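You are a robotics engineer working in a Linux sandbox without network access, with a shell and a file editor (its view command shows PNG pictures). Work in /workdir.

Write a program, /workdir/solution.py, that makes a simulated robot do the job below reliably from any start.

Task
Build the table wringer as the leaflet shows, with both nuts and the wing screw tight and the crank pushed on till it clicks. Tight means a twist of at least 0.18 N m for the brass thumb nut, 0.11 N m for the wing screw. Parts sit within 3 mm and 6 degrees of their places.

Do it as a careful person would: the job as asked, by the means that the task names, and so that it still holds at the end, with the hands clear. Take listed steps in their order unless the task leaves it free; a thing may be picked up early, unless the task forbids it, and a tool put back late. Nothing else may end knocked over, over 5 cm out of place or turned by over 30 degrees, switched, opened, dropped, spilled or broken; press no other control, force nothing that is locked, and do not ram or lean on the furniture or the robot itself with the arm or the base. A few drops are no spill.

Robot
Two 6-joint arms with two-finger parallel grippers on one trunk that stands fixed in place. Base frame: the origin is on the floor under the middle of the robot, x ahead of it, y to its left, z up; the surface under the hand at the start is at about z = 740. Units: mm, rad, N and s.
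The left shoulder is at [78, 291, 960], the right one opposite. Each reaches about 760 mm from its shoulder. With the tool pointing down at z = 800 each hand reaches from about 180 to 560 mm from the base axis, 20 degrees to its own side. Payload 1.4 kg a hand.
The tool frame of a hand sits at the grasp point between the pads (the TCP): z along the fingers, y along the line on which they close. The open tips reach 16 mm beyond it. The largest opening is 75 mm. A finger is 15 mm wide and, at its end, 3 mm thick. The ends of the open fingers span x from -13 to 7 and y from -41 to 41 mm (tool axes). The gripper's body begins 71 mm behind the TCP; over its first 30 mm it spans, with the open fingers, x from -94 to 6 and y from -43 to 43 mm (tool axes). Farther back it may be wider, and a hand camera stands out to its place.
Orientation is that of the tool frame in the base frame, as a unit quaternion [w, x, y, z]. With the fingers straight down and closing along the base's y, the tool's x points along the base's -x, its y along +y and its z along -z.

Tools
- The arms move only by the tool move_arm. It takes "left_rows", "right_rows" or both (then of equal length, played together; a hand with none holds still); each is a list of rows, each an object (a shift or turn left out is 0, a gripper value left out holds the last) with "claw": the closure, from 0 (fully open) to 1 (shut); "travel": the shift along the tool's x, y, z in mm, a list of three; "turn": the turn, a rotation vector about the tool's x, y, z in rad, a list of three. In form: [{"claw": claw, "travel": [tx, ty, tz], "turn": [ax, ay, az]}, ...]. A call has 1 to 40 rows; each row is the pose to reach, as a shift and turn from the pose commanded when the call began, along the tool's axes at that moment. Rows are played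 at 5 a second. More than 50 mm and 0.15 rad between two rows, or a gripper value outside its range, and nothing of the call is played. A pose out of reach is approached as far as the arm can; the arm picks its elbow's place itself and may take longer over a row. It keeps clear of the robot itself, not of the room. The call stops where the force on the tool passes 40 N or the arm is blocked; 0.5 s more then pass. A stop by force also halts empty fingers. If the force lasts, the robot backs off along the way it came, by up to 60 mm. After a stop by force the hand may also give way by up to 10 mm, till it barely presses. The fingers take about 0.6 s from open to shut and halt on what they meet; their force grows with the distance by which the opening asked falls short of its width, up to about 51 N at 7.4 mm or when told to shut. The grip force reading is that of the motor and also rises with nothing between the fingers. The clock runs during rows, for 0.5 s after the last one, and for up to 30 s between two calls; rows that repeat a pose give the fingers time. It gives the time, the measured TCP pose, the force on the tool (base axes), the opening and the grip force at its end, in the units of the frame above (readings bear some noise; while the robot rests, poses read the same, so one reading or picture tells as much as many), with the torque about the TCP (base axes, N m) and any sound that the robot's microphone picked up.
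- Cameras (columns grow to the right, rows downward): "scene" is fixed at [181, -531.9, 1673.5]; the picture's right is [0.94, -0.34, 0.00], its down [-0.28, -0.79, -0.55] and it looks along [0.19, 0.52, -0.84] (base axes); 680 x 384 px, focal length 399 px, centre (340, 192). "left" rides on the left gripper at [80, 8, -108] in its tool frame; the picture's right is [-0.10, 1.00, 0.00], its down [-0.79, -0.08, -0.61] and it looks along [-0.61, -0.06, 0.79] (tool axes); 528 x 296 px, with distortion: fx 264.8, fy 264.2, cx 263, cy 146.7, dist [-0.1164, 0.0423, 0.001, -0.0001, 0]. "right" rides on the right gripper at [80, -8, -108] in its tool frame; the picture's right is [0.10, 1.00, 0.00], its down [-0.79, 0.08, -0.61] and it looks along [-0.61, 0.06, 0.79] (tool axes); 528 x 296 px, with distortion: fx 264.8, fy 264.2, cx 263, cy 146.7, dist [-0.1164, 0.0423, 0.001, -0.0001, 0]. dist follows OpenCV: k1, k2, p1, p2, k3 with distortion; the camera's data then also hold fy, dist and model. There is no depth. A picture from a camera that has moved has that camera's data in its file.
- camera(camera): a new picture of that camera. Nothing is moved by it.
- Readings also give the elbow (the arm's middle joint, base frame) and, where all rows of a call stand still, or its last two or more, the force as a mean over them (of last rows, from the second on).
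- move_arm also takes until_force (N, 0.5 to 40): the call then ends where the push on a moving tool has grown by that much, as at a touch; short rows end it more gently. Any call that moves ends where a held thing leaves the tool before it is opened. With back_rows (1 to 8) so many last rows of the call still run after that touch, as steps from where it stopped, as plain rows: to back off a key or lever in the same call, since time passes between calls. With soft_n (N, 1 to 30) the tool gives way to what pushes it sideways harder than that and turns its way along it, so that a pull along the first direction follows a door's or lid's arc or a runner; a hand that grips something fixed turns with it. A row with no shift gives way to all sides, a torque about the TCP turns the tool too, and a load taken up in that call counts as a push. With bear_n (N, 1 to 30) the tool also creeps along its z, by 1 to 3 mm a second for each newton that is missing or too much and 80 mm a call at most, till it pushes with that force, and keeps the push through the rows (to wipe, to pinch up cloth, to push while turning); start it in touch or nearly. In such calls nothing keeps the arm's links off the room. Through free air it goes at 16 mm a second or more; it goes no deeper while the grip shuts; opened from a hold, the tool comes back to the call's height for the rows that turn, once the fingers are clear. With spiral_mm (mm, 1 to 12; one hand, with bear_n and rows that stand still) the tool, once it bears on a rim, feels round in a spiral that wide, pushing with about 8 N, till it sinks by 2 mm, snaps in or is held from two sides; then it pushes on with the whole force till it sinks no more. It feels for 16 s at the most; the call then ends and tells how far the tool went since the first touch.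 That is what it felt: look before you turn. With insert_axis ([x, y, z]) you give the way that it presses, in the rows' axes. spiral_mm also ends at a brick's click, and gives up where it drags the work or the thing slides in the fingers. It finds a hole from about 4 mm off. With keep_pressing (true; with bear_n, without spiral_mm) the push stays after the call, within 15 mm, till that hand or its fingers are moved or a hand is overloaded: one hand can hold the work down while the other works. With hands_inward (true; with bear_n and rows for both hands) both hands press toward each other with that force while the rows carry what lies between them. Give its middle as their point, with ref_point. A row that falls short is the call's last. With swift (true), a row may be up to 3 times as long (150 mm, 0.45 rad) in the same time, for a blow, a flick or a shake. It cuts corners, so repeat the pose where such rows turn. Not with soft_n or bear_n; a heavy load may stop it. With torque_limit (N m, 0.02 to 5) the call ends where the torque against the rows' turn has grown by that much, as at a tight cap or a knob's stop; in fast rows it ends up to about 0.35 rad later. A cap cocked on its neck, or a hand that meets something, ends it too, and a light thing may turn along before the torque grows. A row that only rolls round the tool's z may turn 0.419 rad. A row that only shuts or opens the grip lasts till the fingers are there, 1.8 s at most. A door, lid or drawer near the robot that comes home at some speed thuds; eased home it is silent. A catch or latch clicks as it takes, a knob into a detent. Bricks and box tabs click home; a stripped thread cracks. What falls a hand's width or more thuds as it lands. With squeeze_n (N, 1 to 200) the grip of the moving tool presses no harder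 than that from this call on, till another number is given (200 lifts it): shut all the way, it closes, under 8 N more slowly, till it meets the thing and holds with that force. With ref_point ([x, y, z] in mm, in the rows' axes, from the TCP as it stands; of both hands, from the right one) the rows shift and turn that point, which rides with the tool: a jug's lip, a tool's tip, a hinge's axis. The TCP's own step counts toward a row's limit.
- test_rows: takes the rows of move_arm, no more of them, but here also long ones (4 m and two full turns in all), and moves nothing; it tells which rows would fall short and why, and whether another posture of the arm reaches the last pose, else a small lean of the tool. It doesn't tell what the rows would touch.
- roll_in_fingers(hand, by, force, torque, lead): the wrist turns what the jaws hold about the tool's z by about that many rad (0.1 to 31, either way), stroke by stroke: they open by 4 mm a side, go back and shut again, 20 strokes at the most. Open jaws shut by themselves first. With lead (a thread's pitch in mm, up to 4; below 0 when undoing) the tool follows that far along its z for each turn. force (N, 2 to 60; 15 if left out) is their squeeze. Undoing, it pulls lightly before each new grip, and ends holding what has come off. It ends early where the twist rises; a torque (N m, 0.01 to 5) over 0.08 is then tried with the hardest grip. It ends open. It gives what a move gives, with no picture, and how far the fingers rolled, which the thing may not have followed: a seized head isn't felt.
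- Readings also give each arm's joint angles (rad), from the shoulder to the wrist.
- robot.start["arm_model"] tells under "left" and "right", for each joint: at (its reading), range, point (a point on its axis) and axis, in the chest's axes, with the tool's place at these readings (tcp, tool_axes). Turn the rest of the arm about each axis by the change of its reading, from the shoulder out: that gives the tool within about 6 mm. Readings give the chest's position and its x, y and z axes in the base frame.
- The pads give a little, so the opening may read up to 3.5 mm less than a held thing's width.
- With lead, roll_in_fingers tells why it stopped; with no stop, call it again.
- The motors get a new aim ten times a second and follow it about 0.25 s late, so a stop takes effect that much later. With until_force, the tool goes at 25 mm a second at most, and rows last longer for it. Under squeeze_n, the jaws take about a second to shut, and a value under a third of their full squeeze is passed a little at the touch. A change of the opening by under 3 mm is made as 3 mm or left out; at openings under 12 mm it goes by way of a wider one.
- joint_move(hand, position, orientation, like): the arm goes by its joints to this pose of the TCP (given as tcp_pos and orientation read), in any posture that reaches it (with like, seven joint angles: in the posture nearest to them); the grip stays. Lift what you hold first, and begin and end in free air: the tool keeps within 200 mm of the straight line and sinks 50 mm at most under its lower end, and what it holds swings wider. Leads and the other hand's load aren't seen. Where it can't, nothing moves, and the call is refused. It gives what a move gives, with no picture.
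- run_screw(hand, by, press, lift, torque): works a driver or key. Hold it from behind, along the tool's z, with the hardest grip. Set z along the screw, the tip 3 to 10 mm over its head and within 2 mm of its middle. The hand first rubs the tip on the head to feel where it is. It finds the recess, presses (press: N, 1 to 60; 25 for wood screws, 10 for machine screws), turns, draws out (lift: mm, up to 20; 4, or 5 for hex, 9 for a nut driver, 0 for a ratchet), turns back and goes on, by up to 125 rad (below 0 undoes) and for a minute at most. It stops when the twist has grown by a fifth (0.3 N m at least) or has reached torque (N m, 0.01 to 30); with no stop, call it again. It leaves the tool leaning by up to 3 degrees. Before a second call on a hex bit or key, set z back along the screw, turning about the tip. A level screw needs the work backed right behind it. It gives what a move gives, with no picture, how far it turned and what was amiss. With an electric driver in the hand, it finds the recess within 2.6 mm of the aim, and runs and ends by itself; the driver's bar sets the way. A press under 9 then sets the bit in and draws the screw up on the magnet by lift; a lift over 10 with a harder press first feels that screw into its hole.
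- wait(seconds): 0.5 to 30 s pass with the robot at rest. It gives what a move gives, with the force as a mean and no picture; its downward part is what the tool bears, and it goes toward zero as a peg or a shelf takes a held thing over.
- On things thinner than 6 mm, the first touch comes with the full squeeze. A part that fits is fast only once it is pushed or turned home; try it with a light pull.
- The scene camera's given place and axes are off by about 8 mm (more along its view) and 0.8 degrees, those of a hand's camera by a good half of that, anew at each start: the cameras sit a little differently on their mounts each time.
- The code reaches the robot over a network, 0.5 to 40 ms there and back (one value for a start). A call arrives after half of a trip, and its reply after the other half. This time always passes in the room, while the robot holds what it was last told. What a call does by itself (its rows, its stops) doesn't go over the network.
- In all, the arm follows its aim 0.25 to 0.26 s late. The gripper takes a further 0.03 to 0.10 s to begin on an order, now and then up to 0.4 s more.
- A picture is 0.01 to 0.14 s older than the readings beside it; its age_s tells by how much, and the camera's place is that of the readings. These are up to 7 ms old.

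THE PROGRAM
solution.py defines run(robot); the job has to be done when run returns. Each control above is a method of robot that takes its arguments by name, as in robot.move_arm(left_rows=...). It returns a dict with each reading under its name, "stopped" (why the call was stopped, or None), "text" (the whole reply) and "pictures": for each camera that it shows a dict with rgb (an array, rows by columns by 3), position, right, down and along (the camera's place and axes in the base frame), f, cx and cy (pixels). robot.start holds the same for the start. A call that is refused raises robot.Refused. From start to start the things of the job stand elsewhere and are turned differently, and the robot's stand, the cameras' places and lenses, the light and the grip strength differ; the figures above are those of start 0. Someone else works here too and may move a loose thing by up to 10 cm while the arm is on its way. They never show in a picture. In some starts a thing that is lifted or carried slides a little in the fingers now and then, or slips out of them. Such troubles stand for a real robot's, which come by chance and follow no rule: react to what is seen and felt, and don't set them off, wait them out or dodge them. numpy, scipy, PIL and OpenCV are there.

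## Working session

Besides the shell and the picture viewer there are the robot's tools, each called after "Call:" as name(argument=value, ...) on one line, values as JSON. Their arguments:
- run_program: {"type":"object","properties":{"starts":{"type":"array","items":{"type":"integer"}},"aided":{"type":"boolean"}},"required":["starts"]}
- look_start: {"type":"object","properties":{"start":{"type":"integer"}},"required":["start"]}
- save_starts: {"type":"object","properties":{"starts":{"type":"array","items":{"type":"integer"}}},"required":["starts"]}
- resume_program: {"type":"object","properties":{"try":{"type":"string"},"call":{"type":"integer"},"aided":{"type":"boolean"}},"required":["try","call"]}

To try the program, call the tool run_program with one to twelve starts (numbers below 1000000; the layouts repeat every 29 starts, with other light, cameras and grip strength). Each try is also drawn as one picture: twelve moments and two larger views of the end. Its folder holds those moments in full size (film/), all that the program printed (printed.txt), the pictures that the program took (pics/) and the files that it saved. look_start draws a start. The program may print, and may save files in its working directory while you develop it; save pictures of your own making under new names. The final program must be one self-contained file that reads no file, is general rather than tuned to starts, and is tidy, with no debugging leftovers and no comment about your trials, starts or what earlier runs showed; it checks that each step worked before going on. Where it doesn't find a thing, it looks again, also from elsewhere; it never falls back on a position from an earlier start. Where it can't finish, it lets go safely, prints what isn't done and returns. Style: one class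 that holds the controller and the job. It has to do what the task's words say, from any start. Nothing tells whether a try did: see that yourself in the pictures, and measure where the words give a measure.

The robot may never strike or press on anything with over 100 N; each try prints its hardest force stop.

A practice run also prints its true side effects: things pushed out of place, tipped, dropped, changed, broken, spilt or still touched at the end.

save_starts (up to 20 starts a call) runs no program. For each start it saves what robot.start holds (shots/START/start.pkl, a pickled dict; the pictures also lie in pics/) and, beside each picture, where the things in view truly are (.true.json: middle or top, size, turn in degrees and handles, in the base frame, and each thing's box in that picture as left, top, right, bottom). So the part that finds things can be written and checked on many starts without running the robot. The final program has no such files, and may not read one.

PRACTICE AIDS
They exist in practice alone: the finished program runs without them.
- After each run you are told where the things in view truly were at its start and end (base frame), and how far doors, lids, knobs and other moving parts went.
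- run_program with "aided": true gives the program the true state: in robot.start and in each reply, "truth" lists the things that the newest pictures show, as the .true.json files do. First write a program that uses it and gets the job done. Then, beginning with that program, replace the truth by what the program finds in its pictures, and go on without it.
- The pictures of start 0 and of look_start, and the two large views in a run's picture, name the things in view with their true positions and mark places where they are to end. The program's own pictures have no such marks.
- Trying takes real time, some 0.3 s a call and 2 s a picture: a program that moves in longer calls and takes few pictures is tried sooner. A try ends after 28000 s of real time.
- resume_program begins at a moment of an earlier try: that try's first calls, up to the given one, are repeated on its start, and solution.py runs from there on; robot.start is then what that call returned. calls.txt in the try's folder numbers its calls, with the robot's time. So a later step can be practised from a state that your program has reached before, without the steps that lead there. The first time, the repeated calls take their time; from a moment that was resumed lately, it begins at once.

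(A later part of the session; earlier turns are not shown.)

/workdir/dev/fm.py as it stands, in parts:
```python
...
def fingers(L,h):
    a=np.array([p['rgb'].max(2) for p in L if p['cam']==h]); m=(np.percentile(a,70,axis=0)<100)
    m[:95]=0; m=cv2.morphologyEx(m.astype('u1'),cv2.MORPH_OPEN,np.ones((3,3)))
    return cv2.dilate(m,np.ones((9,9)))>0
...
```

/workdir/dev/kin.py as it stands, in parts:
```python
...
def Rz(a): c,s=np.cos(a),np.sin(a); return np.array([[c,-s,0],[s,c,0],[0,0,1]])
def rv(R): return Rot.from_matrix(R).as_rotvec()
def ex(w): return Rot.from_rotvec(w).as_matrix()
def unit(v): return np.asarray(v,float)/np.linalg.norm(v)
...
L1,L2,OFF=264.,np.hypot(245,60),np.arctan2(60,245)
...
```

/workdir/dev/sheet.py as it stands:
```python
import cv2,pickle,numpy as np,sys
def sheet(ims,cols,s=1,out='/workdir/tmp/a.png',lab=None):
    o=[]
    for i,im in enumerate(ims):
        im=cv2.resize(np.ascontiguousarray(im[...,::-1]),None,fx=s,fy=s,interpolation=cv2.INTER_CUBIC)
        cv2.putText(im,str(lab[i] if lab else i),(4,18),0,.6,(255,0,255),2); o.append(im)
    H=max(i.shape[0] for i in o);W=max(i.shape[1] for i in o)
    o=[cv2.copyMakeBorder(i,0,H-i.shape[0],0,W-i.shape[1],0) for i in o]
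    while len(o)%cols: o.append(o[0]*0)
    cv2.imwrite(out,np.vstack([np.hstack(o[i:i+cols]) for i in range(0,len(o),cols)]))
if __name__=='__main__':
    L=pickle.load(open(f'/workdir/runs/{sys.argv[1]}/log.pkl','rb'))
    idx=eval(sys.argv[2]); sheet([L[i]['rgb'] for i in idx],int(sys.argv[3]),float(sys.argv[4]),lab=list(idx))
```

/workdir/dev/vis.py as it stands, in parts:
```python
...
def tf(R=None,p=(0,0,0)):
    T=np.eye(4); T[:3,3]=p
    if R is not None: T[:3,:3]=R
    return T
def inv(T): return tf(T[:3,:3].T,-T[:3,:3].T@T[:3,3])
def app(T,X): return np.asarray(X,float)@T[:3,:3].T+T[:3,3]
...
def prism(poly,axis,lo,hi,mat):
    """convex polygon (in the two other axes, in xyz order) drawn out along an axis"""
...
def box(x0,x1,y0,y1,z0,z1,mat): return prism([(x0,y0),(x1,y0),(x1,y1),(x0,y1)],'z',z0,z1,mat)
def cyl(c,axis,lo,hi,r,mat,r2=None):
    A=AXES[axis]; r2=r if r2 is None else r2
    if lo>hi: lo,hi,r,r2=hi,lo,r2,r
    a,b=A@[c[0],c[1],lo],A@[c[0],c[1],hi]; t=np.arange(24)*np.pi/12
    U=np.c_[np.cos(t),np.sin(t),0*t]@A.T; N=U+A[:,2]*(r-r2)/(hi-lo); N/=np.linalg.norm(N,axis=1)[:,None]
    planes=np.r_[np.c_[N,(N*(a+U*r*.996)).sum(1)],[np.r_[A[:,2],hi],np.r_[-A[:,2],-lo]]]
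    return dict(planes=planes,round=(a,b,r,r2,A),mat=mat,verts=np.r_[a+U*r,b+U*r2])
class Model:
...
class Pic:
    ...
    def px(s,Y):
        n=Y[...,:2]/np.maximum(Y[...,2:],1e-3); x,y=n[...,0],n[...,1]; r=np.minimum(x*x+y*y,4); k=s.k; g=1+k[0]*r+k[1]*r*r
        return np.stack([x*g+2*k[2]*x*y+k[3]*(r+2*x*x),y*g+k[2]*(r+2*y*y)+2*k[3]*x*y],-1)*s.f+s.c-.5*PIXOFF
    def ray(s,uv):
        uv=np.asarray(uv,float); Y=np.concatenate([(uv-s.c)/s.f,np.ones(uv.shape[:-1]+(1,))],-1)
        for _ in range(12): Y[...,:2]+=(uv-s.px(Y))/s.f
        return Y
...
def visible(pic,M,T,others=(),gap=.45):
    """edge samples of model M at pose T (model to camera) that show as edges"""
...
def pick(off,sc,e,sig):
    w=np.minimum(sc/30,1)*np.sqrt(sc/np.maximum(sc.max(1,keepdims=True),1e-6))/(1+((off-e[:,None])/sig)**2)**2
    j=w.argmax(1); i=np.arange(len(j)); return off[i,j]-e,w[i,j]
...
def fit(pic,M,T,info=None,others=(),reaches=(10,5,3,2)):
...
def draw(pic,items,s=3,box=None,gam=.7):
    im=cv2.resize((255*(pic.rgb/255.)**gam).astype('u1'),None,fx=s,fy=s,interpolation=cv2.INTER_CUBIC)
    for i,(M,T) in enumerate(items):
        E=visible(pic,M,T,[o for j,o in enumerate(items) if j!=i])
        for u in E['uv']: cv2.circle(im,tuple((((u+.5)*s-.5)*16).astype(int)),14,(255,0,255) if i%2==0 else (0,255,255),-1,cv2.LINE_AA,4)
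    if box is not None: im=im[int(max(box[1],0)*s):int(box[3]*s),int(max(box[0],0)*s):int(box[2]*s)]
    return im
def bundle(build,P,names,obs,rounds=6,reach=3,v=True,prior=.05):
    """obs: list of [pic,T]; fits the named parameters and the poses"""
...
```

View /workdir/tmp/a.png

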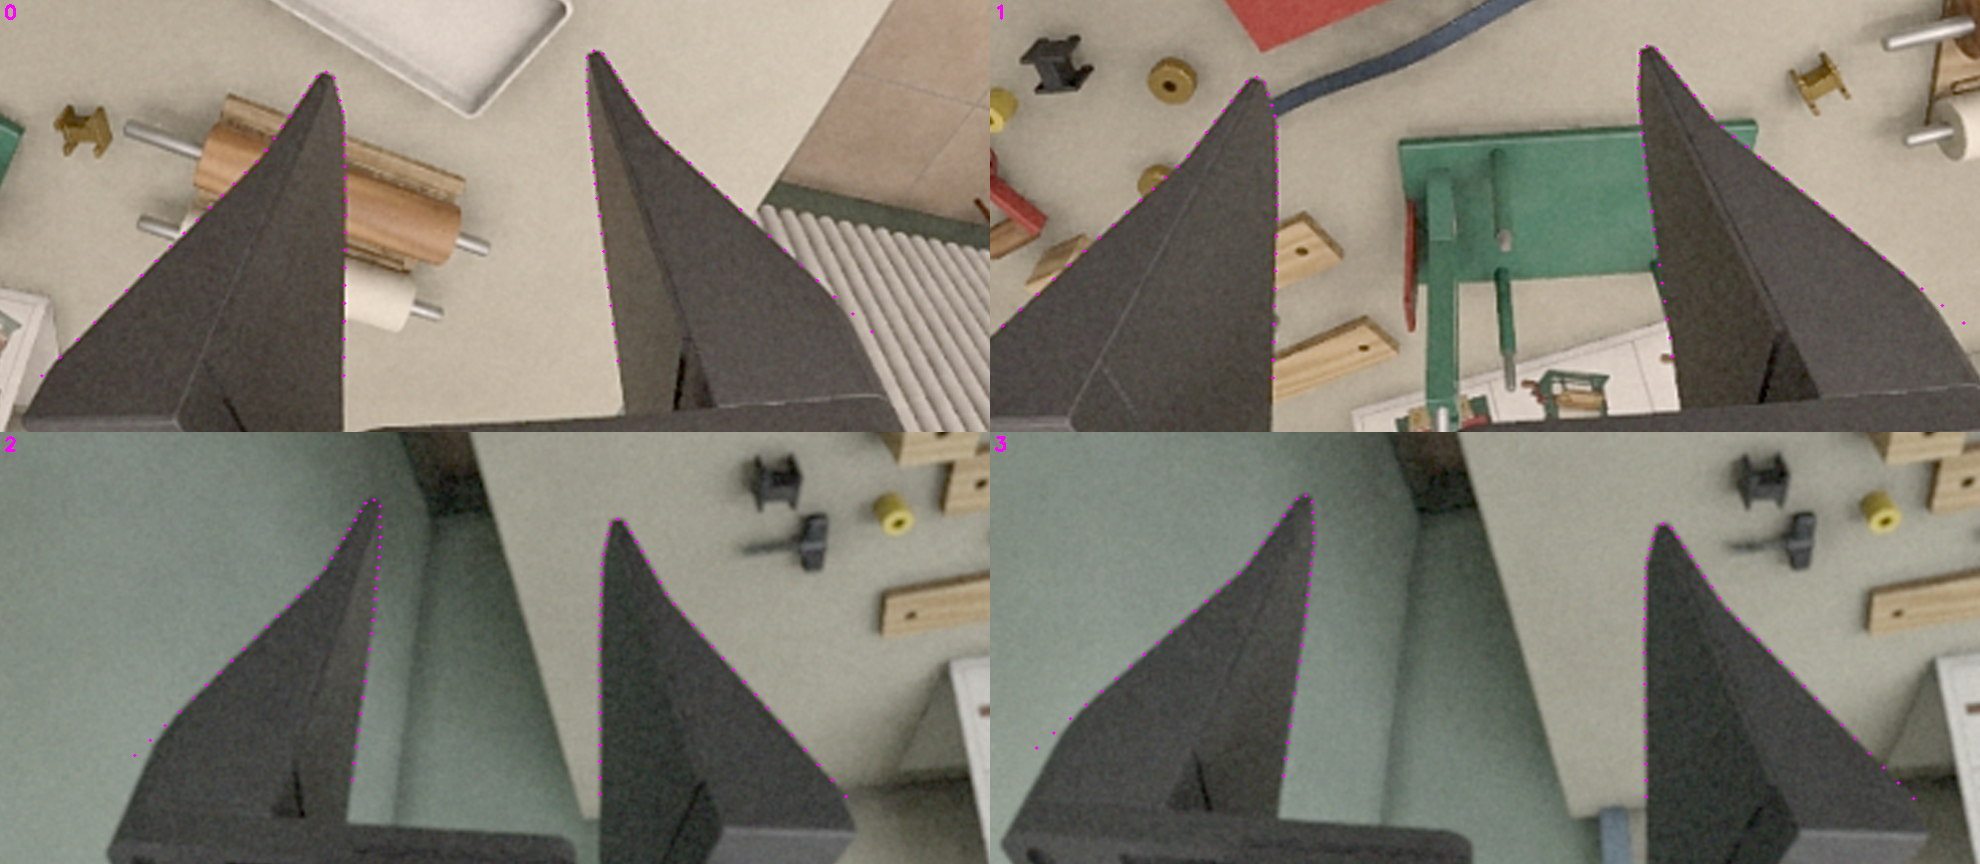

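```bash
cd /workdir
python3 - <<'E'
import sys; sys.path.insert(0,'dev')
from vis import *
from sheet import sheet
L=pickle.load(open('runs/010_start8/log.pkl','rb')); L2=pickle.load(open('runs/009_start8/log.pkl','rb')); print(len(L),len(L2))
ims=[(255*(p['rgb'][:230,90:450]/255.)**.55).astype('u1') for p in [L[i] for i in (0,1,2,3,4,5,8,12,13)]]
sheet(ims,3,1.8)
E
```

```text
14 13
```

View /workdir/tmp/a.png

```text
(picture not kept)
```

```bash
cd /workdir
cat > dev/pm.py <<'E'
from vis import *
from sheet import sheet
from fm import fingers,sil
import sys
L=sum([pickle.load(open(f'/workdir/runs/{r}_start21/log.pkl','rb')) for r in ('007','008')],[])
HIDE={h:fingers(L,h) for h in SIDE}
def ns(P): return type('g',(),P)
def hole(c,z,r): return cyl(c,'z',z-.01,z+.02,r,'hole')
def bearing(P):
    g=ns(P); O=[box(-g.xi,g.xi,-g.yc,g.yc,0,g.zc,'brass')]
    for s in(1,-1):
        O.append(box(s*g.xi,s*g.xo,-g.y,g.y,0,g.zf,'brass'))
        for t in(1,-1): O.append(box(s*g.xi,s*g.xo,t*g.yh,t*g.y,g.zf,g.z,'brass'))
    return Model(O,1.5)
def block(P):
    g=ns(P); O=[box(-g.xi,g.xi,-g.yc,g.yc,g.zc,g.z,'black')]
    for s in(1,-1):
        O.append(box(s*g.xi,s*g.xo,-g.y,g.y,g.zf,g.z,'black'))
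        for t in(1,-1): O.append(box(s*g.xi,s*g.xo,t*g.yh,t*g.y,0,g.zf,'black'))
    return Model(O,1.5)
def ring(P): g=ns(P); return Model([cyl((0,0),'z',g.z0,g.z,g.r,'a'),hole((0,0),g.z,g.h)],1.5)
def board(P): g=ns(P); return Model([box(-g.x,g.x,-g.y,g.y,0,g.z,'wood')]+[hole((s*g.hx,0),g.z,g.h) for s in(1,-1)],3)
def holder(P): g=ns(P); return Model([box(-g.x,g.x,-g.y,g.y,0,g.z,'wood'),hole((0,0),g.z,g.h)],2)
def beam(P): g=ns(P); return Model([box(-g.x,g.x,-g.y,g.y,0,g.z,'red'),cyl((0,0),'z',g.z,g.zb,g.r,'brass'),hole((0,0),g.zb,g.hb)]+[hole((s*g.hx,-s*g.hy),g.z,g.h) for s in(1,-1)],3)
def spring(P):
    g=ns(P); O=[]; pts=[(0,g.z0),(g.x1,g.z0),(g.x2,g.z2),(g.x,g.z2)]
    for s in(1,-1):
        for (a,b),(c,d) in zip(pts,pts[1:]): O.append(prism([(s*a,b),(s*c,d),(s*c,d-g.t),(s*a,b-g.t)],'y',-g.y,g.y,'blue'))
        O.append(box(s*(g.x-g.t),s*g.x,-g.y,g.y,0,g.z2-g.t,'blue'))
    return Model(O,3)
def pan(P):
    g=ns(P); O=[box(-g.x+g.t,g.x-g.t,-g.y+g.t,g.y-g.t,0,2,'white')]
    for s in(1,-1): O+=[box(-g.x+g.c,g.x-g.c,s*(g.y-g.t),s*g.y,0,g.z,'white'),box(s*(g.x-g.t),s*g.x,-g.y+g.c,g.y-g.c,0,g.z,'white')]
    return Model(O,4)
def roller(P): g=ns(P); return Model([cyl((0,0),'x',-g.b,g.b,g.r,'a'),cyl((0,0),'x',g.b,g.p,g.s,'steel'),cyl((0,0),'x',-g.m,-g.b,g.s,'steel')],3)
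def crank(P):
    g=ns(P); return Model([cyl((0,0),'x',-g.h0,g.h1,g.r,'red'),cyl((0,0),'x',-g.h0-.02,-g.h0+.01,g.hr,'hole'),box(g.a0,g.a1,g.r-2,g.ay,-g.az,g.az,'red'),cyl((g.cy,0),'x',g.a1,g.c1,g.cr-3,'brown',g.cr),cyl((g.cy,0),'x',g.c1,g.c2,g.cr,'brown'),cyl((g.cy,0),'x',g.c2,g.c3,g.cr,'brown',g.cr-3)],2)
def wing(P):
    g=ns(P); return Model([box(-g.w0,g.w1,-g.y,g.y,-g.z,g.z,'black'),cyl((0,0),'x',-g.w0,g.h,g.r,'black'),cyl((0,0),'x',g.h,g.l,g.s,'steel')],2)
K={'bearing':(bearing,dict(xi=9.5,xo=12.5,yc=6,y=14,zc=16,zf=16,yh=7,z=22),['y'],['bearing'],(446,225,740,-62)),
'block':(block,dict(xi=9.5,xo=12.5,yc=6,y=14,zc=6,zf=6,yh=7,z=26),['y'],['block'],(318,-142,740,-71)),
'collar':(ring,dict(z0=0,z=12,r=9.5,h=4.4),['z0','z'],['collar'],(421,-321,740,0)),
'guide':(ring,dict(z0=0,z=22,r=10,h=4.4),['z0','r'],['guide'],(506,-299,740,0)),
'nut':(ring,dict(z0=5,z=17,r=14,h=4),['z','r'],['nut'],(525,-154,740,0)),
'board':(board,dict(x=80,y=25,z=12,hx=60,h=4.5),['x'],['board'],(547,-410,740,-127)),
'holder':(holder,dict(x=22,y=22,z=45,h=5),['x'],['holder'],None),
'beam':(beam,dict(x=114,y=27,z=16,zb=20,r=10,hb=4,hx=100,hy=16.5,h=4.5),['x'],['beam','springend'],(234,245,740,-95)),
'spring':(spring,dict(x=118,y=6,z0=21,x1=15,x2=75,z2=10,t=3),['x'],['spring','springend','beam'],(294,130,740,-90)),
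'pan':(pan,dict(x=89,y=50,z=20,t=2.5,c=6),['x','c'],['pan'],(268,479,740,-177)),
'wood':(roller,dict(b=85,r=22,p=137,m=116,s=6),['r'],['roller','rollend'],(421,454,770,-93)),
'top':(roller,dict(b=85,r=22,p=116,m=116,s=6),['r'],['roller','rollend'],(503,449,770,-93)),
'crank':(crank,dict(h0=12,h1=10,r=12,hr=6.3,a0=4,a1=10,ay=72,az=7,cy=62,cr=11,c1=14,c2=52,c3=56),['r','h1'],['crank'],None),
'wing':(wing,dict(w0=9,w1=9,y=26,z=5,h=14,r=7.5,l=55,s=4),['w0','s'],['wing'],None)}
def search(pic,M,T,yaws,R=45):
    g=cv2.GaussianBlur(pic.img,(0,0),1.2); gx=cv2.Sobel(g,-1,1,0)/8; gy=cv2.Sobel(g,-1,0,1)/8; best=(-1,)
    G=[np.where(pic.hide,0,np.minimum(np.linalg.norm(gx*np.cos(a)+gy*np.sin(a),axis=2),8)-np.minimum(np.linalg.norm(gy*np.cos(a)-gx*np.sin(a),axis=2),8)).astype('f4') for a in np.arange(8)*np.pi/8]
    G=[cv2.copyMakeBorder(x,R,R,R,R,0,value=0) for x in G]; hide=pic.hide; pic.hide=hide*False
    for y in yaws:
        T2=T@tf(Rz(y)); E=visible(pic,M,T2); sc=np.zeros((2*R+1,2*R+1),'f4')
        for (u,v),n in zip(E['uv'].round().astype(int),E['n']): sc+=G[int(round(np.arctan2(n[1],n[0])/np.pi*8))%8][v:v+2*R+1,u:u+2*R+1]
        if sc.max()>best[0]: j,i=np.unravel_index(sc.argmax(),sc.shape); best=(sc.max(),T2,E['uv'].mean(0),np.array([i-R,j-R]))
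    pic.hide=hide
    if len(best)<2: return T
    _,T,u,d=best; return tf(ex(np.cross(unit(pic.ray(u)),unit(pic.ray(u+d)))))@T
ims=[];OUT={}
for k in sys.argv[1].split(','):
    f,P,fix,tags,pos=K[k]; M=f(P); obs=[]
    for p in L:
        if p['tag'] in tags:
            pic=Pic(p); pic.hide=HIDE[p['cam']]
            if pos: T=tf(Rz(np.radians(pos[3])),pos[:3]); yaws=[0]
            else: T=tf(None,[p['P'][0],p['P'][1],{'holder':740,'crank':752,'wing':747}[k]]); yaws=np.arange(36)*np.pi/18
            T=search(pic,M,inv(pic.T)@T,yaws,45 if pos or k=='holder' else 70); info=np.diag([1e-3]*3+[30.]*3)
            T,q,H,E=fit(pic,M,T,info,reaches=(8,5,3))
            if q>.25 and len(E['X'])>25: obs.append([pic,T,info])
    print(k); names=[n for n in P if n not in fix]
    bundle(f,P,names,obs,5,4,False); bundle(f,P,names,obs,8,2.5); M=f(P); print(np.array([(o[0].T@o[1])[:3,3] for o in obs]).T.round())
    for pic,T,_ in obs[:6]:
        u=pic.px(app(T,M.verts)); a=np.clip(u.min(0)-8,0,[520,290]); b=np.clip(u.max(0)+8,8,[528,296]); im=draw(pic,[(M,T)],4,(*a,*b)); s=330/max(im.shape[:2]); ims.append(cv2.resize(im,None,fx=s,fy=s,interpolation=cv2.INTER_AREA))
    while len(ims)%6: ims.append(ims[-1]*0)
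sheet(ims,6,1)
E
cd dev && python3 pm.py bearing,block,crank,wing,holder 2>&1 | cut -c1-220
```

```text
bearing
{'xi': 9.25, 'xo': 12.63, 'yc': 6.02, 'zc': 15.92, 'zf': 16.05, 'yh': 7.32, 'z': 21.67} 
sd [0.09 0.1  0.07 0.32 0.21 0.1  0.23] 
q [0.95 0.85 0.93 0.8  0.83 0.81]
[[446. 450. 442. 444. 443. 442.]
 [210. 210. 217. 220. 220. 213.]
 [729. 726. 729. 724. 726. 729.]]
block
{'xi': 9.13, 'xo': 12.55, 'yc': 5.94, 'zc': 6.73, 'zf': 6.12, 'yh': 7.23, 'z': 26.05} 
sd [0.07 0.08 0.07 0.31 0.33 0.19 0.24] 
q [0.93 0.85 0.83 0.98 0.83 0.86]
[[ 314.  324.  321.  317.  324.  311.]
 [-141. -137. -130. -142. -130. -140.]
 [ 727.  736.  735.  733.  743.  729.]]
crank
{'h0': 13.19, 'hr': 7.93, 'a0': 0.51, 'a1': 5.58, 'ay': 71.73, 'az': 9.02, 'cy': 59.66, 'cr': 9.83, 'c1': 9.69, 'c2': 45.58, 'c3': 49.01} 
sd [0.34 0.18 0.23 0.21 0.76 0.22 0.68 0.16 0.25 0.58 0.61] 
q [0.5  0.72 0.48 0.69 0.34 0.48]
[[ 191.  197.  192.  192.  190.  246.]
 [-281. -274. -278. -276. -288. -258.]
 [ 793.  731.  757.  735.  752.  686.]]
wing
{'w1': 8.62, 'y': 29.99, 'z': 5.49, 'h': 12.9, 'r': 8.85, 'l': 53.5} 
sd [0.66 0.88 0.34 0.79 0.39 1.99] 
q [0.54 0.71 0.4  0.7  0.4  0.63]
[[ 324.  357.  319.  319.  340.  308.]
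 [-444. -451. -426. -495. -434. -453.]
 [ 734.  705.  700.  701.  727.  722.]]
holder
{'y': 21.99, 'z': 44.07, 'h': 4.89} 
sd [0.1  0.41 0.06] 
q [0.99 0.89 0.95 0.89 0.53 0.54]
[[ 355.  364.  359.  355.  354.  361.]
 [-275. -276. -269. -281. -275. -272.]
 [ 722.  730.  729.  728.  749.  738.]]
```

View /workdir/tmp/a.png

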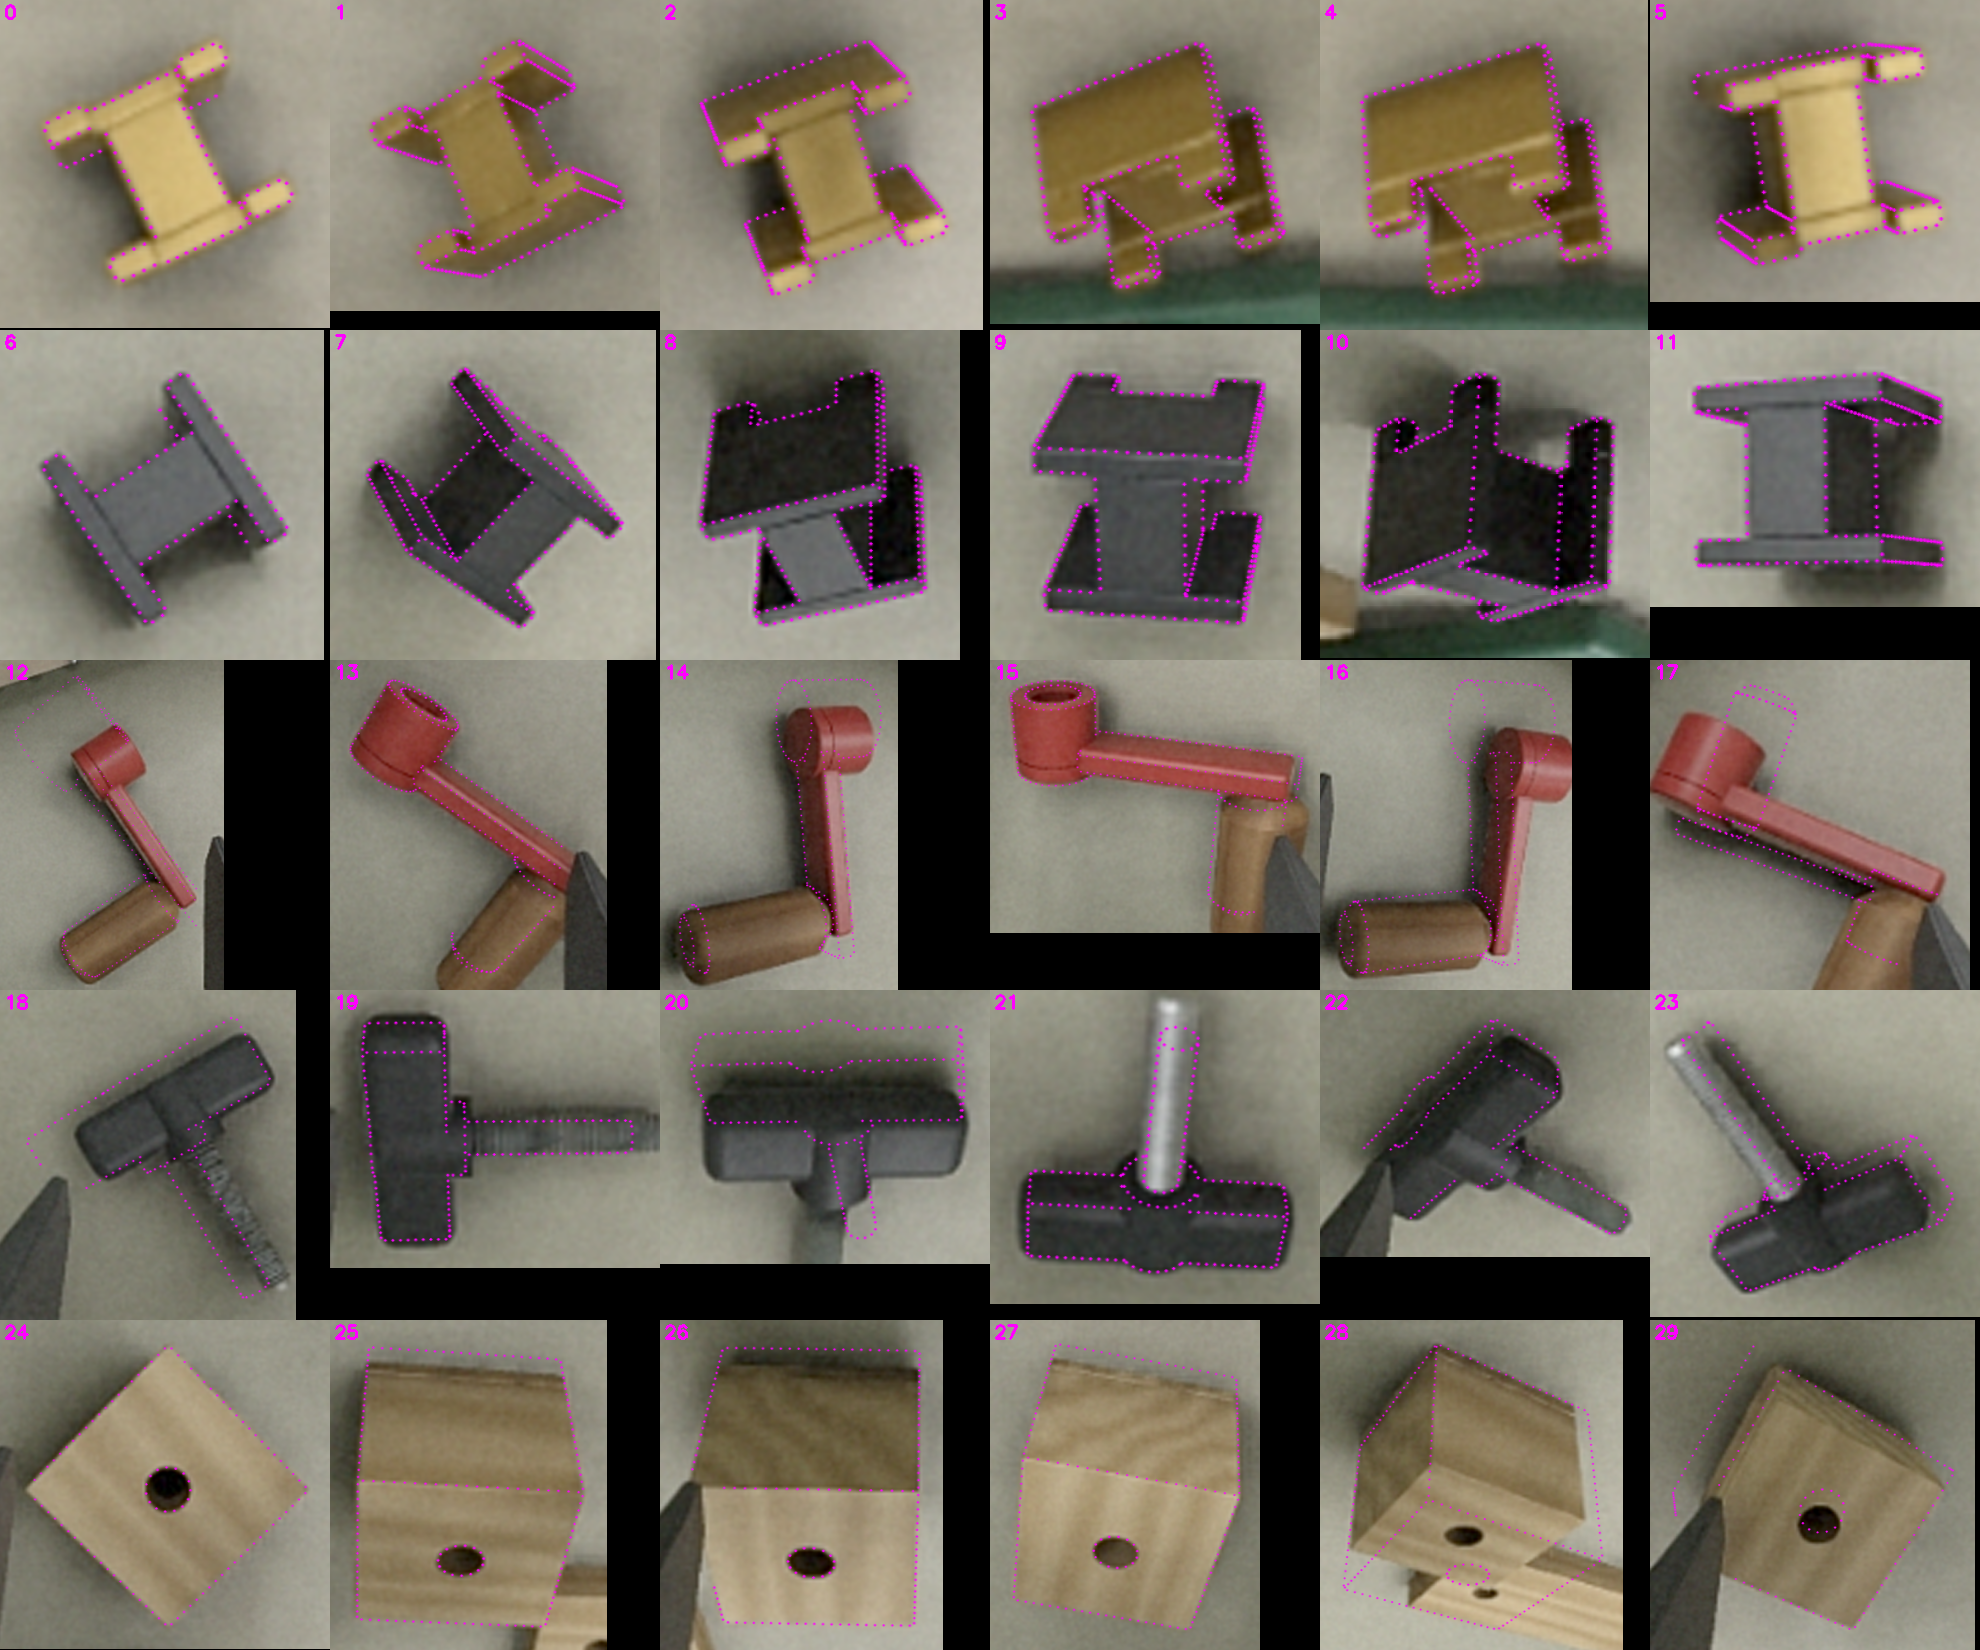

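```bash
cd /workdir; ls; ls dev tmp runs | head -120; wc -l dev/*.py
```

```text
dev
k0.py
lay.py
pics
runs
shots
solution.py
start0
tmp
tools_up.py
dev:
__pycache__
cal0.py
cal1.py
crops.py
feas.py
fm.py
gm.py
kin.py
lays.py
lf.py
pm.py
sheet.py
top.py
vis.py
wire.py

runs:
003_start1
004_start0
005_start21
006_start21
006_start6
007_start21
008_start21
009_start8
010_start8
011_start21
012_start21
013_start21
014_start8
015_start29
015_start31
015_start32
015_start33
015_start37
015_start38
015_start40
015_start41
015_start42
015_start46
015_start49
015_start57

tmp:
a.png
b.png
c.png
d.png
fobs.pkl
wire.pkl
   34 dev/cal0.py
   22 dev/cal1.py
   10 dev/crops.py
   21 dev/feas.py
   45 dev/fm.py
   32 dev/gm.py
   83 dev/kin.py
    6 dev/lays.py
   15 dev/lf.py
   81 dev/pm.py
   13 dev/sheet.py
   17 dev/top.py
  166 dev/vis.py
   70 dev/wire.py
  615 total
```

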